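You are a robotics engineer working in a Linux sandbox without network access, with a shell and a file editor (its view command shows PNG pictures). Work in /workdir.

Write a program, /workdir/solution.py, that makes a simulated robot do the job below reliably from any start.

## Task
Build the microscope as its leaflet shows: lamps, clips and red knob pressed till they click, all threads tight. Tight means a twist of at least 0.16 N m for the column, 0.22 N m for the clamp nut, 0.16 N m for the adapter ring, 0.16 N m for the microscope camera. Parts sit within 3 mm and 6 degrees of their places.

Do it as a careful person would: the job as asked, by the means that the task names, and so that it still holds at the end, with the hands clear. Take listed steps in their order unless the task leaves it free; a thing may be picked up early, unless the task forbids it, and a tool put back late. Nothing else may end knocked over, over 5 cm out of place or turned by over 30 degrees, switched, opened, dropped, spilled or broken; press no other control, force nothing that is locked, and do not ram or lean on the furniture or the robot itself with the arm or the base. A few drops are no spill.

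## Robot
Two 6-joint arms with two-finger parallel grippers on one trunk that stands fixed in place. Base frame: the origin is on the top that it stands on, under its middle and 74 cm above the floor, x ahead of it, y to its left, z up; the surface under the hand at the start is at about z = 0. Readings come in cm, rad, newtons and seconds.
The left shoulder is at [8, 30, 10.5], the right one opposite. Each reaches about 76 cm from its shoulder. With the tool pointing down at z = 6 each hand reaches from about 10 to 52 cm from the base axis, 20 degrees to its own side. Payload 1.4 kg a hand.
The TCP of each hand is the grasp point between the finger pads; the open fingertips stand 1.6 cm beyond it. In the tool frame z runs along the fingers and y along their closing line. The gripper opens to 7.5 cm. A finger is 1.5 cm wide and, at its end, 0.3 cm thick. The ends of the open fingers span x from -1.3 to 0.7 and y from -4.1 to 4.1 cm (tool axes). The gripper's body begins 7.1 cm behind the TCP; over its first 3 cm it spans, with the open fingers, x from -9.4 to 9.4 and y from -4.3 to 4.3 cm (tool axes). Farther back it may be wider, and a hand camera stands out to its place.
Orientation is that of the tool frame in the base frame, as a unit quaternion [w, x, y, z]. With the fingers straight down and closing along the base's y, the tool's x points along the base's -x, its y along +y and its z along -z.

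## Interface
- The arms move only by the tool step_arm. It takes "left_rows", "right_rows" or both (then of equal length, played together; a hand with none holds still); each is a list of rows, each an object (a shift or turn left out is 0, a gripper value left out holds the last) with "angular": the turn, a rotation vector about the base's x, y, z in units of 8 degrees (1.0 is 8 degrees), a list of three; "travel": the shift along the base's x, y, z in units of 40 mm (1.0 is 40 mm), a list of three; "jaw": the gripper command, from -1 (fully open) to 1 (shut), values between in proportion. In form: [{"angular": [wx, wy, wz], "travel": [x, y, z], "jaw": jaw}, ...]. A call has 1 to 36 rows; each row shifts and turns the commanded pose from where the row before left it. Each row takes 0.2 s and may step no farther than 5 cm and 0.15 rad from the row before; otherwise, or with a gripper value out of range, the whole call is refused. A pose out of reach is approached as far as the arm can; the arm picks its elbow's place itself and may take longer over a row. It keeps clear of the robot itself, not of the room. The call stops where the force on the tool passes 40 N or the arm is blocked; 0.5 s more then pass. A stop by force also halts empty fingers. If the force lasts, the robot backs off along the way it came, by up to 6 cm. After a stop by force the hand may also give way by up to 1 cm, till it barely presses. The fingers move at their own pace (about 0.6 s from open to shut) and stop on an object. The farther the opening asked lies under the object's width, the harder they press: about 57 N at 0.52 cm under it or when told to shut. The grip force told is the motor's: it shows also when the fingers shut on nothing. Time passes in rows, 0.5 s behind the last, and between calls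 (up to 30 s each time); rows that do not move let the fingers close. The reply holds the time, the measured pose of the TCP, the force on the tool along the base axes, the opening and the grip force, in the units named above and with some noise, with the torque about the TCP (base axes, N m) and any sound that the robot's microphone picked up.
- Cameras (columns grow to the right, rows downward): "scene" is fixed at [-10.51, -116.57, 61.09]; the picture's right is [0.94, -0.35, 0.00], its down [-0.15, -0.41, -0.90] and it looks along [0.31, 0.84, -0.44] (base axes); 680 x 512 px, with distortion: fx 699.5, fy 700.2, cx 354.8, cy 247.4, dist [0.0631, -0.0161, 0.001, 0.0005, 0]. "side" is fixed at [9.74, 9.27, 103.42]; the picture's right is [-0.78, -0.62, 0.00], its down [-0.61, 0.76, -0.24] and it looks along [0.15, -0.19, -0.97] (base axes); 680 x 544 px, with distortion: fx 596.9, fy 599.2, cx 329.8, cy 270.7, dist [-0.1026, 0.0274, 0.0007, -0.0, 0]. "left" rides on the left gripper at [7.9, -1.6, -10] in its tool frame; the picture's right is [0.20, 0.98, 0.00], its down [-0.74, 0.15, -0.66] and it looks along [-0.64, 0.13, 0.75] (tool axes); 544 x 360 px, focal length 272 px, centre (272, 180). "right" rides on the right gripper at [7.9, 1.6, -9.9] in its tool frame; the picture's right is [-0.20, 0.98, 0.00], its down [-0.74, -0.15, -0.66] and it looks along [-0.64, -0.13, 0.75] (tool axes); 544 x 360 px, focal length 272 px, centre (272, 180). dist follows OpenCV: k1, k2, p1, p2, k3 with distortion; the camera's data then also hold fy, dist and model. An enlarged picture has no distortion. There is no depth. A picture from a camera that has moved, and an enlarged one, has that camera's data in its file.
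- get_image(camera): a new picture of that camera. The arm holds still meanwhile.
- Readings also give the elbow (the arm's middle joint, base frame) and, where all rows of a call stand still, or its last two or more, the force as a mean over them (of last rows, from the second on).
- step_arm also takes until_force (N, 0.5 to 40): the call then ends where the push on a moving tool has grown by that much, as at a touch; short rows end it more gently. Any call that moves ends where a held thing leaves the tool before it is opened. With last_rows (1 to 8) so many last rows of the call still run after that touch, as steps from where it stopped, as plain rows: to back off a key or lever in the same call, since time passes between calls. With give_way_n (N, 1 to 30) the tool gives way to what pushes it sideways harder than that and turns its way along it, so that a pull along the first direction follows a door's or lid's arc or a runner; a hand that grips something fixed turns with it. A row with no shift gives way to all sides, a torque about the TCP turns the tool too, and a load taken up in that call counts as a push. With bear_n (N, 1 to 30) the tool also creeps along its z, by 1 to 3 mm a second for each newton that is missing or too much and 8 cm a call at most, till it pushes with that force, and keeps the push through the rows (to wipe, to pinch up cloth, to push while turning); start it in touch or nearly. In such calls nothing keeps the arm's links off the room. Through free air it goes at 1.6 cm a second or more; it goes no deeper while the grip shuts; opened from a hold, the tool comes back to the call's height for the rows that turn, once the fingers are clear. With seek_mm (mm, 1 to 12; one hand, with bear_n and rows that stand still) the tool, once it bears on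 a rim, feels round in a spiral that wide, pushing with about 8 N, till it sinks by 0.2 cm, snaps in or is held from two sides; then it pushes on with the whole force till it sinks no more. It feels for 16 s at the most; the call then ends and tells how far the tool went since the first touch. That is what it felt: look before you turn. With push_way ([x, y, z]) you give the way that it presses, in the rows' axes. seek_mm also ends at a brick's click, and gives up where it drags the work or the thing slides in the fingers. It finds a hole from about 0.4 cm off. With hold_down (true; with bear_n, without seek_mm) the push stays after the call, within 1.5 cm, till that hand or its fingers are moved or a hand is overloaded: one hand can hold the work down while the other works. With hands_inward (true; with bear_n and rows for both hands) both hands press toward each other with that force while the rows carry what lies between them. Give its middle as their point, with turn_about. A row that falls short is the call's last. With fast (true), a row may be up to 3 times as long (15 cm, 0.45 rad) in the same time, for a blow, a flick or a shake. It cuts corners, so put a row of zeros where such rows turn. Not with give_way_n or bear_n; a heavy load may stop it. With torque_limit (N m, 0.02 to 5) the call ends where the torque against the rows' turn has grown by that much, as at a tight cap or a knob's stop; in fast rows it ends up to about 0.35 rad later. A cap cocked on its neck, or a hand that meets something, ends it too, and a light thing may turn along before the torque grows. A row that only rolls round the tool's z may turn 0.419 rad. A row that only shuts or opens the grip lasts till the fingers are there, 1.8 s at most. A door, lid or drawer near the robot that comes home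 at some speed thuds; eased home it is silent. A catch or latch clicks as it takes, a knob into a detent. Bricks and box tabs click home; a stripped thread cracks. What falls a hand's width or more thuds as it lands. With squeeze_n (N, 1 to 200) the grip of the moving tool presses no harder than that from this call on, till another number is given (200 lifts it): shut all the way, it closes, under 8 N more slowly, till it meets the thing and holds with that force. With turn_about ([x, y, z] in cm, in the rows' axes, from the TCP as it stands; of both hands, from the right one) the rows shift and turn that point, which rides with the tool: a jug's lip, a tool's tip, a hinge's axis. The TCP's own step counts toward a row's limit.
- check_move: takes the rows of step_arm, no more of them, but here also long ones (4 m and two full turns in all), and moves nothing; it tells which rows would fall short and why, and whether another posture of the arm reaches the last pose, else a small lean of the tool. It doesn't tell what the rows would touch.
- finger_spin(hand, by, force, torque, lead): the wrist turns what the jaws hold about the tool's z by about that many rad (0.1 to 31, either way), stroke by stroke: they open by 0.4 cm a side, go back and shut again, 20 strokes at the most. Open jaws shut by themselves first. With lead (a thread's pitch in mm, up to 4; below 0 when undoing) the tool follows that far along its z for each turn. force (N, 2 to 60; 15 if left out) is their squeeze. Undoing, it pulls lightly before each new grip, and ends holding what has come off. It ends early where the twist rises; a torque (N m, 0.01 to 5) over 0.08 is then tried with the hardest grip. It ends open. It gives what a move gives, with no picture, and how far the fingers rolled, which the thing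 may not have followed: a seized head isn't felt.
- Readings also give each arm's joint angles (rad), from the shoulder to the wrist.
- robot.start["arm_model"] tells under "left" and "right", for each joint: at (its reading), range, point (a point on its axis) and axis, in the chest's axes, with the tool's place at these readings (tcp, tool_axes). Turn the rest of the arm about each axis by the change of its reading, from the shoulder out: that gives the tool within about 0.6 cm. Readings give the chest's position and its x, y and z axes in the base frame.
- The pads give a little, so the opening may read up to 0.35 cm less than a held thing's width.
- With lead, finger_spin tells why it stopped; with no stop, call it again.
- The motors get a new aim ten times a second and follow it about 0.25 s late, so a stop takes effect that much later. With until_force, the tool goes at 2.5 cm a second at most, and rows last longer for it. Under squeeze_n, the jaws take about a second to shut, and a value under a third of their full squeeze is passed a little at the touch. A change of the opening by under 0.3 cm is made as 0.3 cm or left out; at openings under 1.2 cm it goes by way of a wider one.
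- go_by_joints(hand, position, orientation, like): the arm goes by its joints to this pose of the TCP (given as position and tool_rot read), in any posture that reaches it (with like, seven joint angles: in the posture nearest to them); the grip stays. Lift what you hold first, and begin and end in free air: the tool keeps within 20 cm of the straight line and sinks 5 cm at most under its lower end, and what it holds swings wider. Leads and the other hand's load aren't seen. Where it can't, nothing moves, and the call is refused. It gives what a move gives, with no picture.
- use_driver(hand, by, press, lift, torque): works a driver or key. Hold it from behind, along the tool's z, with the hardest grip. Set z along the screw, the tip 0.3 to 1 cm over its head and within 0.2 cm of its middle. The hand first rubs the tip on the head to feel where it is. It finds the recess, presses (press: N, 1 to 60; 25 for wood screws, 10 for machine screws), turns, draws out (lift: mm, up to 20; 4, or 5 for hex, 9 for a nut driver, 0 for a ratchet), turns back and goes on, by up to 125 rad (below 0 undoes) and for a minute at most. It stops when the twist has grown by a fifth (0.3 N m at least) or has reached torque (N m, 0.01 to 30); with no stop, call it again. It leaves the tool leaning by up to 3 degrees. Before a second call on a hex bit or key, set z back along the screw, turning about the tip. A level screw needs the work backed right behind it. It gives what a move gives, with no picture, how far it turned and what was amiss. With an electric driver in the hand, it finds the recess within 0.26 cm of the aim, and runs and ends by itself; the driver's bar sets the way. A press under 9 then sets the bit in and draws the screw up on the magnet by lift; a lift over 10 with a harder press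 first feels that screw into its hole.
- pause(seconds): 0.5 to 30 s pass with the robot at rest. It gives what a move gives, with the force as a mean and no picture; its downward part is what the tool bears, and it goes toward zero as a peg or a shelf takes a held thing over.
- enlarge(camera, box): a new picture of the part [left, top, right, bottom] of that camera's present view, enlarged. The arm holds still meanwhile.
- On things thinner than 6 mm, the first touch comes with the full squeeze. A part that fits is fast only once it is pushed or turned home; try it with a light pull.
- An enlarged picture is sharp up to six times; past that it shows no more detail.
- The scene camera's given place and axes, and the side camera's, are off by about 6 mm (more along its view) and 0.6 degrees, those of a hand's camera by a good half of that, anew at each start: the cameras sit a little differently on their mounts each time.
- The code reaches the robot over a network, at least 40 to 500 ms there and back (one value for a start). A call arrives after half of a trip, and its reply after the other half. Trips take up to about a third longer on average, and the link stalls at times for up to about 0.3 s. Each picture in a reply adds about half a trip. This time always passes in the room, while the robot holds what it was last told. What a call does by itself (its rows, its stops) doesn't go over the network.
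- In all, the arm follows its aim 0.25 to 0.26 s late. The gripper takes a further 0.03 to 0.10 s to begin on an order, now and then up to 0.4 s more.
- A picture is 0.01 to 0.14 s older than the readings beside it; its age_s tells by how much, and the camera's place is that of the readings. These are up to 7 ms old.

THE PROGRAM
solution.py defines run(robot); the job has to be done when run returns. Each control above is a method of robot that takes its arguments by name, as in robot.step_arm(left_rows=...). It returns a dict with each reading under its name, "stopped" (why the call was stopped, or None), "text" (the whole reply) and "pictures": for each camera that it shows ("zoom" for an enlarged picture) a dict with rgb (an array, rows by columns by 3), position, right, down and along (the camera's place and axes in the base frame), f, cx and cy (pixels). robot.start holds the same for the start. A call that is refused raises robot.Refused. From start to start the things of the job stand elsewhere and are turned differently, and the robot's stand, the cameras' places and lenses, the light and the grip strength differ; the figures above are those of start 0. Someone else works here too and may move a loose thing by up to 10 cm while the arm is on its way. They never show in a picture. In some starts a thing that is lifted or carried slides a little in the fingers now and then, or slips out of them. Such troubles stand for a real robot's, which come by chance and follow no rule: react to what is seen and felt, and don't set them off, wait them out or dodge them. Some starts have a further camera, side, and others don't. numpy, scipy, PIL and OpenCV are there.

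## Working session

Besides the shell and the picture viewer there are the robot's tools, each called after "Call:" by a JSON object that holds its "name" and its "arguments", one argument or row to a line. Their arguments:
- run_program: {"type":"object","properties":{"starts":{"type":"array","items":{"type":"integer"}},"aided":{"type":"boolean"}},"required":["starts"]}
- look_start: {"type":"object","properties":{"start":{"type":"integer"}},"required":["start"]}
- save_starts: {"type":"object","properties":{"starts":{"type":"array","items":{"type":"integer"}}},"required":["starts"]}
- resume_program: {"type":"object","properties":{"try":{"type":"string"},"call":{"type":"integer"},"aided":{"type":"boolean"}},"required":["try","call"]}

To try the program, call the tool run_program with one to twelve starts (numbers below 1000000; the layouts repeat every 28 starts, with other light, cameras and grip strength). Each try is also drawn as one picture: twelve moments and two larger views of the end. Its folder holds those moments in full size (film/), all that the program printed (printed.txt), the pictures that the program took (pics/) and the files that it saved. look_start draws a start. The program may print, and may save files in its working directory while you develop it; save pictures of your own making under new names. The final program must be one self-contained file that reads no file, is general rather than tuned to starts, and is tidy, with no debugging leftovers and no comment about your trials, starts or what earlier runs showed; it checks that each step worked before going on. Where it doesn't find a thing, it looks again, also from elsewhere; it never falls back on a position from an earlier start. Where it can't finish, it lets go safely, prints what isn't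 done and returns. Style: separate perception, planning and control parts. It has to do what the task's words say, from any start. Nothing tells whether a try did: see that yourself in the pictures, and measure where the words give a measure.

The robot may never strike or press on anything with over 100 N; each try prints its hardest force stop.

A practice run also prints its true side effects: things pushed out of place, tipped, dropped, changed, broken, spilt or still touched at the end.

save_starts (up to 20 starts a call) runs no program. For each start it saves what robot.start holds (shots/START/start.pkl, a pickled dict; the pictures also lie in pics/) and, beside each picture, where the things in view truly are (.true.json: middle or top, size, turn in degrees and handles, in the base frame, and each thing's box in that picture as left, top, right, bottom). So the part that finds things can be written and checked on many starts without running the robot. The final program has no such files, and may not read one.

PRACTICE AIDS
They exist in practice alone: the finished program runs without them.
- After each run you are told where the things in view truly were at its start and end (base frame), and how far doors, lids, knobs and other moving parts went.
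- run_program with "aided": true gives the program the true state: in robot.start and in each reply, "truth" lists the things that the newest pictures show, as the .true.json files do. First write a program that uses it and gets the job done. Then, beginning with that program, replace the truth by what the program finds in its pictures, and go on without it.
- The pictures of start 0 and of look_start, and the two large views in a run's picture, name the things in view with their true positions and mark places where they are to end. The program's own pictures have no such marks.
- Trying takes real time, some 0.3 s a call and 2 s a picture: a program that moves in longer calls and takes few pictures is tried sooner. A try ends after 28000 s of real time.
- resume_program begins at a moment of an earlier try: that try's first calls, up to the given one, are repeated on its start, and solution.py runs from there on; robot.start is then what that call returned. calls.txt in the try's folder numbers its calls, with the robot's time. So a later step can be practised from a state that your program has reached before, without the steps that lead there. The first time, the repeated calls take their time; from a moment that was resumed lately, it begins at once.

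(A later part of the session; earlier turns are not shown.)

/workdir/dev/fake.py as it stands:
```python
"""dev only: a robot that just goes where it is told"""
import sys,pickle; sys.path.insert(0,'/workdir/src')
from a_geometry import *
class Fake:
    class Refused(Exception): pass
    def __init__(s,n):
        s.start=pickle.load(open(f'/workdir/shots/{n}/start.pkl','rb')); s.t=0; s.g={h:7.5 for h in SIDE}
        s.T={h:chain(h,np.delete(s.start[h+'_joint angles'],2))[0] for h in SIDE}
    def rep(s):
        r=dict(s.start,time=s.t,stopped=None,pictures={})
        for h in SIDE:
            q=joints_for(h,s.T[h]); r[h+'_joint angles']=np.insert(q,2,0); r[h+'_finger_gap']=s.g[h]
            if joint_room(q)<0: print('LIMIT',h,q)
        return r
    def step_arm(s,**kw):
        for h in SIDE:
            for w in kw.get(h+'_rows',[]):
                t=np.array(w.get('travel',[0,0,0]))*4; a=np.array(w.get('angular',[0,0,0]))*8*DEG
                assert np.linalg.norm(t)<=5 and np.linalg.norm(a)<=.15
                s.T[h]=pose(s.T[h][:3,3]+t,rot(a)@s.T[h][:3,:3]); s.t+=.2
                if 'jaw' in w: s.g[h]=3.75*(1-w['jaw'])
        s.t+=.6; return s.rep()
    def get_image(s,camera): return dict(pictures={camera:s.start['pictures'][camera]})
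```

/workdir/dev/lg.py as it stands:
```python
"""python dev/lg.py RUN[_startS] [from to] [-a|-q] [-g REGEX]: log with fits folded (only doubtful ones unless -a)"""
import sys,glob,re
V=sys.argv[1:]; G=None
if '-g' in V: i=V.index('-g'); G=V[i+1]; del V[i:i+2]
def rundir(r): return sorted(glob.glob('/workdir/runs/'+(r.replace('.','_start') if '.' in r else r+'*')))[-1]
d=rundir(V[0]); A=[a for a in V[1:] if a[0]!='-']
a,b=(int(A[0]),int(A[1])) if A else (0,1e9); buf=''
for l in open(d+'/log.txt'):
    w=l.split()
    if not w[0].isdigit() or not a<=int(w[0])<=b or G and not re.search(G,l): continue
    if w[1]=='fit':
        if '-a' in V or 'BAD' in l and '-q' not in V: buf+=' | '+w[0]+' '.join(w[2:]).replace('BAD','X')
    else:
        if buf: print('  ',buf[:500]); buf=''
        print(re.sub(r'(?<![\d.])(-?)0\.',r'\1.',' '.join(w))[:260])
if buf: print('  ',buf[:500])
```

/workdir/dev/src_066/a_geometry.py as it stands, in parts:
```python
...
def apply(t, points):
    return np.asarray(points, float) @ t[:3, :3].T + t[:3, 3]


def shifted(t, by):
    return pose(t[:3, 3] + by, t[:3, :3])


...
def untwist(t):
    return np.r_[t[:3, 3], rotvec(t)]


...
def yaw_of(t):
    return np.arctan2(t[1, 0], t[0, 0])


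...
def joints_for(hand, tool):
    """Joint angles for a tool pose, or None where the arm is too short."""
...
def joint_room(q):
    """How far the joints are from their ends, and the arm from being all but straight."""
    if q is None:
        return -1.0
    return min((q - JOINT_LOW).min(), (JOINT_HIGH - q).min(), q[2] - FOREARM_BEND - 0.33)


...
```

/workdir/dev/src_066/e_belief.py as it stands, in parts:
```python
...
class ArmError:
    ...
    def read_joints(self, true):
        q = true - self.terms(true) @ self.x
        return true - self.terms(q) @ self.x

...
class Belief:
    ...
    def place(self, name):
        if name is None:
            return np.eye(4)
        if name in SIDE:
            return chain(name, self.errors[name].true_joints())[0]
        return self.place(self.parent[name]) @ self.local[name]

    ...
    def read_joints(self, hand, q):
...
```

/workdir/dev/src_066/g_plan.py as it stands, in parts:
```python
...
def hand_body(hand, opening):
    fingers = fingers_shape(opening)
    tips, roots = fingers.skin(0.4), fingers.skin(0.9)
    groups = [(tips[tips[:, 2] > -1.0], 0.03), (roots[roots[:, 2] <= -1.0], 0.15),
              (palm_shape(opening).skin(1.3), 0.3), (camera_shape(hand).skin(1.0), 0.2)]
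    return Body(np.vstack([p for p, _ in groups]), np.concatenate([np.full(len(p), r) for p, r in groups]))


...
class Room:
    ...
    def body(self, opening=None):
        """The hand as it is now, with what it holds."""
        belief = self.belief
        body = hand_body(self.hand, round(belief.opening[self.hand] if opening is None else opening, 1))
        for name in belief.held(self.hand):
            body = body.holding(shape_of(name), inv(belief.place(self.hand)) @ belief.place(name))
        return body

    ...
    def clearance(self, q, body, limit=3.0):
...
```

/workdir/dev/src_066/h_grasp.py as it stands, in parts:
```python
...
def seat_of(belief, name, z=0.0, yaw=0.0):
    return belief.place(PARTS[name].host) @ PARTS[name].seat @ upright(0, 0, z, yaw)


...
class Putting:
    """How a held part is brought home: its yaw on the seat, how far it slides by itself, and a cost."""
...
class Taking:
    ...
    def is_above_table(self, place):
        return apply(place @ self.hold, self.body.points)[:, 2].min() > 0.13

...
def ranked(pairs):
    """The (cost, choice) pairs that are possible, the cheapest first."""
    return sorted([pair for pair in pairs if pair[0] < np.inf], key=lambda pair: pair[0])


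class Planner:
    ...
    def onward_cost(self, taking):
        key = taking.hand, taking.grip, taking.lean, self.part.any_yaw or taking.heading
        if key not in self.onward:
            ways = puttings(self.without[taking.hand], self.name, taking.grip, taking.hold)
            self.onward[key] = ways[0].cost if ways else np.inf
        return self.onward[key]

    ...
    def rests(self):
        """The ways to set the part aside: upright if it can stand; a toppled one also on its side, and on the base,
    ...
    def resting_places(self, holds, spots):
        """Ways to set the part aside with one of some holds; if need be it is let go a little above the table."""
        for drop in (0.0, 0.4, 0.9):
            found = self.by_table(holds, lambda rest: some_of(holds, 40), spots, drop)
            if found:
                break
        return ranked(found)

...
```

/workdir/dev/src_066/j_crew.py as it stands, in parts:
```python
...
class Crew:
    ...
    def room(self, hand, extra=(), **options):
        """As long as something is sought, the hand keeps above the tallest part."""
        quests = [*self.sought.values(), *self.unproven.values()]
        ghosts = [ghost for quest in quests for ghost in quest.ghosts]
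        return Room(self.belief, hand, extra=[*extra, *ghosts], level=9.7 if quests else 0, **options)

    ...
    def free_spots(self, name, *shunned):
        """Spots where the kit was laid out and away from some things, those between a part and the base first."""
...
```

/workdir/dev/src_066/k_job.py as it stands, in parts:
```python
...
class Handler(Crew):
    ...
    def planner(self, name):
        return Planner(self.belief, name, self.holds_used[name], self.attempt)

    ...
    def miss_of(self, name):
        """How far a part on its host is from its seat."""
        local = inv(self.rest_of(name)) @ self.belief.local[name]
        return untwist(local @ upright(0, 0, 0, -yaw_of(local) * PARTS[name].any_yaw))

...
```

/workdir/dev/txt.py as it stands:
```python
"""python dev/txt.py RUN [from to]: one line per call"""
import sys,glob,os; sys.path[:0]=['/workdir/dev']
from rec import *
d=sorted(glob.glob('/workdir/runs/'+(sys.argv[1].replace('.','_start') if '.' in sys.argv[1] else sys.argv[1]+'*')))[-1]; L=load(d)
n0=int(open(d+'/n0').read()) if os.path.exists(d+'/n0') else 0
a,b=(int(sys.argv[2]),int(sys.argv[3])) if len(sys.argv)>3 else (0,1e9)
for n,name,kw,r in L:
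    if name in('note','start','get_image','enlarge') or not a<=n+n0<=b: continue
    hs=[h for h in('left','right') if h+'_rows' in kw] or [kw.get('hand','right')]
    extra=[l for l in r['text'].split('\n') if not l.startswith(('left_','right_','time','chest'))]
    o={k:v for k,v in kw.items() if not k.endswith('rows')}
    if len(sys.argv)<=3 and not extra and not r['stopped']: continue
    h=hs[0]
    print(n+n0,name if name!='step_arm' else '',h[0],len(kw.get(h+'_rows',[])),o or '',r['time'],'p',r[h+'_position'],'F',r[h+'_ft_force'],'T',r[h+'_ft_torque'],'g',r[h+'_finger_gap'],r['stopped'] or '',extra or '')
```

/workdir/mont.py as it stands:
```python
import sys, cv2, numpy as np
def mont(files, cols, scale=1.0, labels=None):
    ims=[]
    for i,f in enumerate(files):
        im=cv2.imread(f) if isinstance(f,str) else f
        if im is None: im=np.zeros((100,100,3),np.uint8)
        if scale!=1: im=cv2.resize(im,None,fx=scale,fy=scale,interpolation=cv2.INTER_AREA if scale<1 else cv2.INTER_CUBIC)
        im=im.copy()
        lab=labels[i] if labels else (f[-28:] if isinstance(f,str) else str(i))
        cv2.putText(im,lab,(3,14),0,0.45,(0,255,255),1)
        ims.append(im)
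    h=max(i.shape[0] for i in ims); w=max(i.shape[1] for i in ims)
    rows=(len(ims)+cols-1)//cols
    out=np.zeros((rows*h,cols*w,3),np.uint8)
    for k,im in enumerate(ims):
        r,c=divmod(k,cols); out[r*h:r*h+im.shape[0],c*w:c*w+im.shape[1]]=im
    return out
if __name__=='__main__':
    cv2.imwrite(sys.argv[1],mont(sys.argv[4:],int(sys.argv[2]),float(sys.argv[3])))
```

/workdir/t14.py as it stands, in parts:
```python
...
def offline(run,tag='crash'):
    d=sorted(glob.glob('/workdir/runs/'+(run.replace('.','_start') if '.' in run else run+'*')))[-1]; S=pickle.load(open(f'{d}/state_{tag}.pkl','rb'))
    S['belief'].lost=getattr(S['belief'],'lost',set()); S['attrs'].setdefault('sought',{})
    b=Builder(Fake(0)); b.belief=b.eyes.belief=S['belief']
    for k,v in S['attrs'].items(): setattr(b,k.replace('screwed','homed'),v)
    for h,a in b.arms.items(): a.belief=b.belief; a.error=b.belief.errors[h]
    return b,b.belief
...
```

View /workdir/v/a.png

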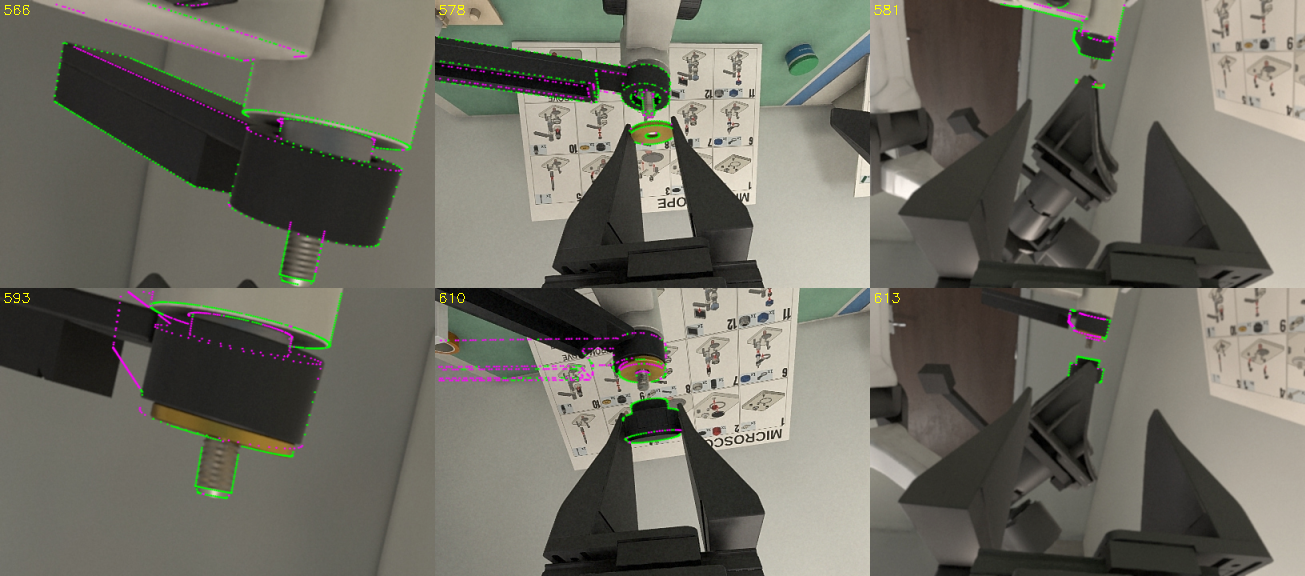

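```bash
cd /workdir && python dev/lg.py 066.147 520 1060 -q | grep -v "looking for\|sighting\|remeasured\|aligned" | cut -c1-150 | head -110
```

```text
524 lowered 4.69 [-.03 .08 5.22 .94 -.1 .1 ] [ .2 -.5 .7]
525 nudged [ .11 -.05 3.94 -.66 -1.04 -.01] [ 1.38 .26 -.48]
526 lowered 1.97 [ .11 .03 2.02 .11 -.62 -.23] [ .6 .3 -.3]
527 lowered .00 [ . .04 .65 .73 -.19 -.33] [2.4 .4 2.8]
528 nudged [ .05 . .06 .4 -.31 -.35] [ .47 -.37 2.26]
530 squaring [ .03 -.01 .13 .49 -.42 -.33]
533 let go [ .03 -.01 .13 .49 -.42 -.33]
535 END focus arm [ .02 -. .06 .02 -.55 -.37]
535 SAVED focus arm wall 1143 cpu 153
537 TAKE screen bracket left 7.00 36.00 .25 (0, 0)
539 TROUBLE the screen bracket is not where it should be
539 SAVED trouble539 wall 1168 cpu 162
552 found screen bracket [ 43.35 28.68 -.01 .01 .08 -72.96]
553 TAKE screen bracket left 18.93 148.58 .25 (0, 0)
559 at grasp [-.01 .03 -.01 -.06 -.11 -. ]
560 width 3.18 3.40
562 in hand True [ .1 -.09 .04 -1.14 -.61 -.63] force [-2.7 .4 -1.9]
562 DETOUR [24. 6. .] -150.00 None
568 aside [ .06 .09 .25 .06 -.21 -.15]
575 TAKE screen bracket right 39.93 136.58 .25 (0, 0)
581 at grasp [ .07 -.04 .06 .32 .08 -.23]
582 width 3.22 3.40
584 in hand True [ .12 -.09 . .09 .29 -2.71] force [ .2 1.8 -.5]
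599 lowered .69 [. .02 1.18 .58 .4 . ] [2.4 2.4 3.6]
600 nudged [ .04 -.03 .37 -.34 -.05 -.16] [2.02 1.33 1.1 ]
601 lowered .00 [-.03 .01 .16 .2 .2 .15] [-1.7 -.4 -2.4]
603 squaring [-.02 .02 .16 .21 .15 .16]
606 let go [-.02 .02 .16 .21 .15 .16]
608 END screen bracket [-.12 .01 -. 2.03 -.65 4.04]
608 REDO screen bracket
610 TAKE screen bracket right 18.93 180.00 -1.10 (13.5, .88)
616 at grasp [-. .02 .07 -.04 .04 -.25]
617 width 1.71 1.76
623 lowered .00 [-. .11 .15 .51 .25 .18] [ 2.4 .7 -1.5]
625 squaring [-.01 -.03 .13 .39 .52 -.62]
633 squaring [-.04 -.06 .13 .51 .79 -.27]
636 let go [-.04 -.06 .13 .51 .79 -.27]
638 END screen bracket [ -.07 -.01 -.09 1.51 -2.79 -11.21]
638 REDO screen bracket
641 TAKE screen bracket right 18.93 .00 -1.10 (13.5, .88)
648 at grasp [-.01 .01 .07 .03 -.06 -.05]
649 width 1.71 1.76
655 lowered .00 [ .01 .02 .08 .11 .33 -.02] [-1.1 .4 2.1]
657 squaring [-.03 -.02 .13 .31 .62 .18]
660 let go [-.03 -.02 .13 .31 .62 .18]
662 END screen bracket [-.09 -. -.21 .97 3.13 -1.95]
662 SAVED screen bracket wall 1471 cpu 210
664 TAKE washer right 35.00 84.00 -.30 (0, 0)
669 at grasp [ .11 -.03 -.03 .22 .11 .08]
670 width 2.87 3.00
672 in hand True [-.02 .19 -.01 -.36 .65 .08] force [ .2 -.4 -1.8]
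683 lowered .90 [ .02 .08 .93 .25 -.2 .04] [4.6 3.7 5. ]
686 let go [ .02 .08 .93 .25 -.2 .04]
688 END washer [ .01 .11 -.17 1.01 .47 -. ]
688 SAVED washer wall 1536 cpu 217
690 TAKE nut left 14.00 48.00 .50 (0, 0)
697 at grasp [-.03 . .03 -.02 -.18 -. ]
698 width 3.46 3.60
700 in hand True [-.15 -.11 .08 .32 .78 .08] force [-.2 -1.5 -.9]
700 DETOUR [24. 10. .] -90.00 None
705 aside [-.03 -.1 .25 .07 .16 .15]
712 TAKE nut right 35.00 156.00 .50 (0, 0)
720 at grasp [-.04 .01 .09 .08 -.26 .16]
721 width 3.43 3.60
723 in hand True [-.12 .02 .2 -.71 .33 .13] force [-.3 -2.2 -1. ]
735 lowered .65 [-.01 -. .85 .07 .37 .01] [2.3 1.6 2.7]
738 let go [-.01 -. .85 .07 .37 .01]
740 END nut [-. -.04 .77 -.32 -.14 -. ]
742 TAKE screen bracket right -21.00 .00 -1.10 (13.5, .88)
750 TROUBLE the right hand doesn't get to its hold
750 SAVED trouble750 wall 1645 cpu 245
754 TAKE screen bracket right 11.93 180.00 -1.10 (13.5, .88)
762 at grasp [-.06 -.18 .04 .22 -.18 -.28]
763 width 1.71 1.76
774 squaring [ .36 .33 .21 4.03 1.59 -1.21]
782 squaring [.14 .21 .12 3.13 1.99 1.13]
790 squaring [.09 .11 .26 3.87 2.6 .49]
798 squaring [.09 .1 .27 4.1 3.78 .08]
798 TURN nut left 63.00 96.00 .50
804 TROUBLE the nut is not where it should be
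804 SAVED trouble804 wall 1785 cpu 255
922 TROUBLE the right arm was stopped on its way: the arm would meet the robot's body
922 SAVED trouble922 wall 2630 cpu 768
1055 TROUBLE the nut is not to be found
1055 SAVED trouble1055 wall 3754 cpu 1433
1055 SAVED crash wall 3754 cpu 1433
```

```bash
cd /workdir && python dev/lg.py 066.144 1150 1203 -q | grep -v "looking for\|sighting" | cut -c1-150 | tail -22; python dev/lg.py 066.145 1340 1440 -q | grep -v "looking for\|sighting" | cut -c1-150 | grep -E "TAKE|DETOUR|TROUBLE|in hand|aside|END|ARMS"; for s in 136 140; do python dev/lg.py 066.$s 515 600 -q | grep -E "TAKE|TROUBLE|END|found" | cut -c1-120; done; grep -h "END screen bracket" runs/066_start1*/log.txt runs/058_start1*/log.txt | cut -c1-100
```

```text
1153 turn 30.00 .38 [2.4 .1 3.1] .00 -.02 3.53
1156 turn 25.00 .49 [2.9 1.2 3.2] .00 -.00 3.49
1163 ARMS [-.79 -.56 -.83] [.21 .2 .35]
1167 ARMS [-.69 -.53 -.58] [.15 .13 .21]
1167 SAVED camera wall 3987 cpu 309
1169 TAKE monitor right 14.00 180.00 4.50 (2, 0)
1175 at grasp [-.01 .06 -.01 -.06 .26 -.15]
1176 width 1.37 1.40
1178 in hand True [-.26 .06 .02 .96 1.17 .41] force [ 3.4 -2.3 .4]
1178 DETOUR [18.21 -9.52 7.84] -63.75 84.00
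1184 TAKE monitor left 84.00 .00 3.50 (-4.3, 0)
1190 at grasp [ .1 -.03 -.02 .37 .08 .12]
1191 width 1.37 1.40
1194 TROUBLE no hold in which the monitor can be put home
1194 SAVED trouble1194 wall 4057 cpu 333
1197 TROUBLE no hold in which the monitor can be put home
1197 SAVED trouble1197 wall 4077 cpu 346
1200 TROUBLE no hold in which the monitor can be put home
1200 SAVED trouble1200 wall 4106 cpu 358
1203 TROUBLE no hold in which the monitor can be put home
1203 SAVED trouble1203 wall 4130 cpu 369
1203 SAVED crash wall 4130 cpu 369
1343 in hand True [-.07 -.06 -.14 -.69 -.5 .38] force [-2.5 1.4 -2.8]
1343 DETOUR [32. 6. .] .00 None
1350 aside [ .13 .09 -.11 .21 -.25 .1 ]
1357 TAKE monitor left 63.00 .00 5.40 (-4.3, 0)
1366 in hand True [ .08 .76 .02 .19 -.71 7.49] force [-1. -1. -1.8]
1366 DETOUR [40. 6. .] -30.00 None
1372 aside [ .3 -.07 .03 -.14 -.66 -.12]
1378 TAKE monitor left 63.00 .00 4.50 (-2, 0)
1387 in hand True [ .07 -.03 -.11 -.51 .53 -.19] force [ .8 -1.4 -1.5]
1387 TROUBLE no hold in which the monitor can be put home
1410 END monitor [-. -.01 -.16 .32 -.12 .17]
1414 ARMS [-.35 -.95 -.73] [.21 .19 .35]
1418 ARMS [-.39 -.93 -.7 ] [.15 .14 .28]
1436 ARMS [-.43 -.98 -.62] [.19 .18 .25]
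1438 ARMS [-.36 -.96 -.05] [.2 .17 .31]
540 END focus arm [ . .09 .09 .17 -.7 .2 ]
543 TAKE screen bracket right 35.00 180.00 .25 (12, 0)
558 TAKE screen bracket left 42.00 12.00 .25 (0, 0)
561 TROUBLE the screen bracket is not where it should be
567 TAKE screen bracket left 53.93 16.58 .25 (0, 0)
522 END focus arm [ .02 .08 .03 .02 -.42 .31]
524 TAKE screen bracket left 21.00 .00 .25 (7, 0)
526 TROUBLE the screen bracket is not where it should be
536 found screen bracket [ 45.04 31.66 -.01 .07 -. -107. ]
539 TAKE screen bracket right 39.93 180.00 .25 (12, 0)
555 TAKE screen bracket left 74.93 16.58 .25 (0, 0)
593 END screen bracket [-.05 .04 -.01 .26 -.05 -.31]
595 TAKE washer right 42.00 36.00 -.30 (0, 0)
601 END screen bracket [-0.08  0.    0.06  0.1   0.68  0.13]
567 END screen bracket [-0.08  0.    0.1  -0.93  2.28 -0.01]
596 END screen bracket [-0.05  0.06  0.06 -0.4  -0.25 -0.15]
560 END screen bracket [-0.11 -0.03  0.16  0.47  2.48  0.03]
593 END screen bracket [-0.05  0.04 -0.01  0.26 -0.05 -0.31]
594 END screen bracket [-0.07 -0.03  0.03  0.37 -1.34 -0.01]
647 END screen bracket [-0.13  0.06  0.02  0.42  0.73  0.26]
600 END screen bracket [-0.11  0.02  0.01 -0.97  0.65 -0.15]
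597 END screen bracket [-0.02 -0.07 -0.02 -1.05 -1.05 -0.43]
577 END screen bracket [-0.13  0.02  0.14 -0.18  2.7   0.59]
558 END screen bracket [-0.09  0.    0.07  0.94  0.36 -0.67]
608 END screen bracket [-0.12  0.01 -0.    2.03 -0.65  4.04]
638 END screen bracket [ -0.07  -0.01  -0.09   1.51  -2.79 -11.21]
662 END screen bracket [-0.09 -0.   -0.21  0.97  3.13 -1.95]
582 END screen bracket [-0.09 -0.01 -0.09 -0.69 -1.27  0.18]
579 END screen bracket [-0.09 -0.01  0.1  -1.13  0.84  0.04]
568 END screen bracket [-0.13 -0.    0.03 -0.8   0.91 -0.16]
570 END screen bracket [-0.03 -0.06 -0.15  0.13  0.18 -0.06]
582 END screen bracket [-0.07  0.05  0.15 -1.2   2.29  2.18]
545 END screen bracket [-0.02 -0.07  0.14 -0.96  1.48  0.4 ]
556 END screen bracket [-0.17  0.02  0.13  0.72  3.1   0.74]
605 END screen bracket [-0.14 -0.02  0.09 -0.23  2.32  0.43]
576 END screen bracket [-0.02  0.03  0.12  0.14  1.92 -0.53]
592 END screen bracket [-0.01 -0.01  0.03 -2.3   1.88 -0.08]
585 END screen bracket [-0.11  0.01  0.   -1.2   0.61  0.98]
```

```bash
cd /workdir && cat > t103.py <<'EOF'
from t14 import *
for run,tag in (('066.144','trouble1194'),('066.145','trouble1387')):
    b,B=offline(run,tag); l=b.load; name=l.name
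    p=b.planner(name); room=p.without[l.hand]
    print(run,l.hand,l.planned.lean/DEG,l.grip.tip,l.grip.at,'hold err',untwist(inv(l.planned.hold)@l.hold)*SHOW,'base',B.place('base')[:3,3],yaw_of(B.place('base'))/DEG, 'bracket',b.miss_of('screen bracket')*SHOW)
    for nm,hold in (('planned',l.planned.hold),('actual',l.hold)):
        P=Putting(room,name,l.grip,hold,0); print(' ',nm,P.cost,P.slide)
        for z in (0,1.1,2.1):
            tool=shifted(P.tool,EZ*z); q=joints_for(l.hand,tool)
            print('    ',z,q, q is not None and '%.3f %.3f %.2f'%(joint_room(q),joint_room(room.error.read_joints(q)),room.clearance(q,hand_body(l.hand,2.3))))
    F=ranked((p.onward_cost(t),t) for t in p.takings)
    print('  finals',len(F))
    for c,t in F[:14]: 
        q=joints_for(t.hand,seat_of(B,name)@t.hold); print('    %.2f'%c,t.hand,round(t.lean/DEG),round(t.heading/DEG),t.grip.tip,t.grip.at,'%.3f'%joint_room(q))
    spots=b.free_spots(name)
    for rest in p.rests(): print('  rest',rest[:3,3],l.planned.is_above_table(rest),apply(rest@l.planned.hold,l.planned.body.points)[:,2].min())
    t=time.time(); print('  resting',len(p.resting_places([(0.0,l.planned)],spots)),time.time()-t)
EOF
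python t103.py; python dev/txt.py 066.147 738 804 | cut -c1-125 | head -60
```

```text
066.144 left 84.0 3.5 (-4.3, 0) hold err [ 0.1  -0.    0.03  0.25 -0.03  0.09] base [37.13 -7.49 -0.15] -83.36538570602609 bracket [ 0.    0.01  0.03  0.08 -0.32 -0.18]
  planned inf 1.1
     0 [ 0.59  0.44  1.5  -0.22  0.71 -0.1 ] 0.676 0.622 0.03
     1.1 [ 0.59  0.44  1.46 -0.18  0.71 -0.1 ] 0.676 0.622 1.12
     2.1 [ 0.59  0.43  1.43 -0.14  0.71 -0.1 ] 0.676 0.622 2.12
  actual inf 1.1
     0 [ 0.59  0.45  1.5  -0.22  0.71 -0.1 ] 0.671 0.617 -0.08
     1.1 [ 0.59  0.44  1.46 -0.18  0.71 -0.1 ] 0.671 0.617 1.02
     2.1 [ 0.59  0.44  1.43 -0.14  0.71 -0.1 ] 0.671 0.617 2.02
  finals 20
    0.23 left 70 0 3.5 (-4.3, 0) 0.537
    0.23 left 70 0 4.5 (-4.3, 0) 0.482
    0.23 left 77 0 4.5 (-4.3, 0) 0.708
    0.23 left 84 0 4.5 (-4.3, 0) 0.675
    0.23 left 70 0 5.4 (-4.3, 0) 0.429
    0.23 left 77 0 5.4 (-4.3, 0) 0.679
    0.23 left 84 0 5.4 (-4.3, 0) 0.674
    0.23 left 70 0 3.5 (-2, 0) 0.419
    0.23 left 77 0 4.5 (-2, 0) 0.617
    0.23 left 77 0 5.4 (-2, 0) 0.577
    0.24 left 70 0 4.5 (-2, 0) 0.356
    0.26 left 77 0 3.5 (-2, 0) 0.661
    0.27 left 77 0 3.5 (-4.3, 0) 0.709
    0.32 left 70 0 2.5 (-2, 0) 0.476
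  rest [0. 0. 0.] False -5.221844874275186
  resting 0 0.001291513442993164
066.145 left 63.0 4.5 (-2, 0) hold err [ 0.    0.02 -0.08 -0.43 -0.59  0.37] base [29.97 -7.58  0.02] -91.20803467690652 bracket [-0.01  0.02  0.02 -0.4  -0.03 -0.63]
  planned 0.2500907906325087 0.0
     0 [ 0.78  0.54  0.94  0.74  0.86 -0.44] 0.370 0.376 2.69
     1.1 [ 0.78  0.56  0.85  0.8   0.86 -0.44] 0.285 0.291 2.91
     2.1 [ 0.78  0.59  0.76  0.86  0.86 -0.44] 0.194 0.201 3.00
  actual 0.22727272727272727 0.0
     0 [ 0.78  0.52  0.98  0.7   0.86 -0.44] 0.408 0.414 2.68
     1.1 [ 0.78  0.54  0.9   0.76  0.86 -0.44] 0.328 0.334 2.88
     2.1 [ 0.78  0.57  0.81  0.82  0.86 -0.44] 0.244 0.250 3.00
  finals 29
    0.23 left 63 0 2.5 (-4.3, 0) 0.598
    0.23 left 63 0 3.5 (-4.3, 0) 0.540
    0.23 left 70 0 3.5 (-4.3, 0) 0.721
    0.23 left 63 0 4.5 (-4.3, 0) 0.478
    0.23 left 70 0 4.5 (-4.3, 0) 0.721
    0.23 left 77 0 4.5 (-4.3, 0) 0.666
    0.23 left 84 0 4.5 (-4.3, 0) 0.629
    0.23 left 63 0 5.4 (-4.3, 0) 0.418
    0.23 left 70 0 5.4 (-4.3, 0) 0.677
    0.23 left 77 0 5.4 (-4.3, 0) 0.664
    0.23 left 84 0 5.4 (-4.3, 0) 0.627
    0.23 left 63 0 2.5 (-2, 0) 0.501
    0.23 left 63 0 3.5 (-2, 0) 0.439
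    0.23 left 70 0 3.5 (-2, 0) 0.688
  rest [0. 0. 0.] True 0.5604796076408798
  resting 28 0.9238755702972412
738  r 5  1118.5 p [40.1, -8.48, 26.08] F [3.8, 2.6, 4.0] T [0.0, 0.03, -0.02] g 4.55  ["right joints allow a turn about the 
741  r 1  1124.0 p [39.92, -8.42, 26.3] F [-0.7, -0.3, -0.6] T [0.04, -0.02, 0.02] g 3.04  ["right joints allow a turn about 
742  r 25  1130.2 p [41.21, -21.77, 18.07] F [0.9, -2.9, 0.0] T [-0.03, -0.08, 0.03] g 3.01  ["right joints allow a turn abou
745  r 3  1132.3 p [42.45, -21.1, 15.3] F [-0.3, -4.4, 7.4] T [-0.06, 0.39, 0.01] g 2.97  ["right joints allow a turn about t
747  r 5  1134.4 p [45.42, -21.08, 14.8] F [-1.1, -6.9, 9.5] T [-0.17, 0.41, -0.04] g 2.97  ["right joints allow a turn about
748  r 3  1135.7 p [45.46, -20.96, 14.61] F [1.1, -8.6, 14.9] T [-0.13, 0.69, -0.01] g 2.9  ["right joints allow a turn about
749  r 1  1136.5 p [45.45, -20.98, 14.7] F [1.7, -9.0, 5.9] T [-0.07, 0.16, -0.06] g 2.97  ["right joints allow a turn about 
750  r 1  1137.3 p [45.4, -20.96, 14.74] F [1.8, -8.0, 4.9] T [-0.06, 0.13, -0.14] g 2.97  ["right joints allow a turn about 
751  l 1  1138.2 p [40.25, 4.98, 26.8] F [0.9, 0.5, 2.1] T [0.01, 0.04, -0.02] g 4.44  ["left joints allow a turn about the t
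752  r 5  1140.0 p [45.59, -21.28, 14.99] F [1.1, -0.2, 3.2] T [0.0, 0.18, -0.12] g 3.01  ["right joints allow a turn about t
753  r 5  1141.7 p [45.47, -21.09, 18.54] F [0.9, -0.7, -1.8] T [-0.02, -0.08, -0.02] g 3.04  ["right joints allow a turn abo
754  r 31  1150.5 p [39.36, -19.99, 12.41] F [-0.3, -0.2, -0.7] T [0.04, -0.01, 0.03] g 3.04  ["right joints allow a turn abo
757  r 6  1153.9 p [44.12, -19.2, 12.73] F [-2.0, 0.4, 1.7] T [0.04, 0.04, -0.02] g 3.04  ["right joints allow a turn about t
759  r 4  1155.9 p [46.28, -18.78, 12.85] F [-2.1, -0.5, 1.6] T [0.0, 0.04, -0.03] g 3.04  ["right joints allow a turn about 
760  r 1  1156.7 p [46.61, -18.83, 13.07] F [2.4, 1.5, -2.3] T [-0.03, 0.0, -0.07] g 3.04  ["right joints allow a turn about 
761  r 1  1157.5 p [46.57, -18.94, 13.52] F [0.6, -0.3, -1.9] T [0.08, -0.02, 0.02] g 3.04  ["right joints allow a turn about
762  r 1  1158.4 p [46.55, -18.86, 13.52] F [-0.3, -0.5, 0.4] T [-0.02, -0.01, 0.0] g 3.04  ["right joints allow a turn about
763  r 1 {'squeeze_n': 200} 1159.4 p [46.56, -18.88, 13.52] F [0.6, -0.6, -0.9] T [-0.01, -0.03, 0.03] g 1.71  ["right joints
766  l 13  1164.3 p [35.79, -0.78, 25.03] F [-2.5, 6.4, -4.7] T [-0.05, 0.04, -0.11] g 4.44  ["left joints allow a turn about
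769  r 8  1167.7 p [46.14, -19.67, 17.98] F [-2.2, -1.3, 0.2] T [0.04, -0.05, 0.03] g 1.71  ["right joints allow a turn about
770  r 1  1168.5 p [46.11, -19.64, 17.99] F [0.9, 0.5, -0.8] T [0.09, -0.04, -0.01] g 1.71  ["right joints allow a turn about
771  r 1  1169.4 p [46.06, -19.6, 18.01] F [-3.6, -3.4, 0.8] T [0.1, 0.02, 0.54] g 1.71  ["right joints allow a turn about th
772  r 1  1170.2 p [46.09, -19.68, 18.06] F [-3.4, -1.4, 2.4] T [0.12, 0.14, 0.3] g 1.71  ["right joints allow a turn about t
775  r 1  1172.4 p [46.06, -19.61, 17.88] F [-1.3, -1.4, -0.2] T [0.02, -0.02, 0.22] g 1.71  ["right joints allow a turn abou
776  r 1  1173.3 p [46.25, -19.68, 17.71] F [-7.5, -4.1, 3.1] T [-0.03, 0.26, 0.71] g 1.71  ["right joints allow a turn about
777  r 1  1174.1 p [46.42, -19.66, 17.75] F [-0.5, 0.4, 0.2] T [0.14, -0.07, -0.03] g 1.71  ["right joints allow a turn about
778  r 1  1174.9 p [46.41, -19.68, 17.8] F [-0.5, -0.1, -1.5] T [0.19, -0.05, 0.08] g 1.71  ["right joints allow a turn about
779  r 1  1175.8 p [46.39, -19.59, 17.75] F [-2.6, -1.4, 0.9] T [0.1, 0.03, 0.16] g 1.71  ["right joints allow a turn about t
780  r 1  1176.6 p [46.4, -19.65, 17.78] F [-2.3, -0.7, 1.9] T [0.15, 0.1, 0.18] g 1.71  ["right joints allow a turn about th
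783  r 1  1178.8 p [46.36, -19.57, 17.65] F [0.3, 0.1, -0.5] T [0.03, -0.06, -0.03] g 1.71  ["right joints allow a turn about
784  r 1  1179.7 p [46.11, -19.62, 17.43] F [1.9, 0.1, 3.1] T [-0.01, 0.71, -0.01] g 1.71  ["right joints allow a turn about 
785  r 1  1180.5 p [46.11, -19.67, 17.43] F [3.1, 1.4, 0.0] T [0.13, 0.31, -0.26] g 1.71  ["right joints allow a turn about t
786  r 1  1181.4 p [46.1, -19.72, 17.52] F [2.0, 2.3, -1.4] T [0.33, 0.23, -0.27] g 1.71  ["right joints allow a turn about t
787  r 1  1182.2 p [46.06, -19.56, 17.57] F [-1.4, -0.5, 0.8] T [0.16, 0.12, -0.18] g 1.71  ["right joints allow a turn about
788  r 1  1183.2 p [46.1, -19.72, 17.64] F [-0.5, 0.0, 2.6] T [0.19, 0.2, -0.05] g 1.71  ["right joints allow a turn about th
791  r 1  1185.1 p [46.1, -19.74, 17.4] F [-0.3, 0.0, 5.6] T [-0.1, 1.01, 0.19] g 1.71  ["right joints allow a turn about the
792  r 1  1185.9 p [46.04, -19.6, 17.32] F [0.2, -1.1, 8.7] T [-0.38, 1.55, 0.05] g 1.71  ["right joints allow a turn about t
793  r 1  1186.8 p [46.05, -19.63, 17.36] F [2.9, 1.3, 1.9] T [0.0, 0.76, -0.42] g 1.71  ["right joints allow a turn about th
794  r 1  1187.6 p [46.07, -19.75, 17.36] F [3.7, 3.4, -0.2] T [0.07, 0.37, -0.39] g 1.71  ["right joints allow a turn about 
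795  r 1  1188.5 p [46.03, -19.76, 17.34] F [2.7, 2.9, 1.4] T [0.0, 0.24, -0.47] g 1.71  ["right joints allow a turn about th
796  r 1  1189.3 p [46.03, -19.71, 17.32] F [2.6, 1.6, 5.8] T [-0.05, 0.62, -0.32] g 1.71  ["right joints allow a turn about 
799  l 1  1191.3 p [35.81, -0.76, 24.94] F [0.6, -2.3, 1.9] T [0.02, 0.03, 0.0] g 4.87  ["left joints allow a turn about the 
800  l 9  1193.9 p [40.52, -2.74, 25.86] F [0.7, -0.2, 0.0] T [0.0, -0.02, 0.05] g 4.87  ["left joints allow a turn about the
```

```bash
cd /workdir && python dev/ov.py 066.147 743 746 755 758 765 768 799 801 803
```

```text
(no output)
```

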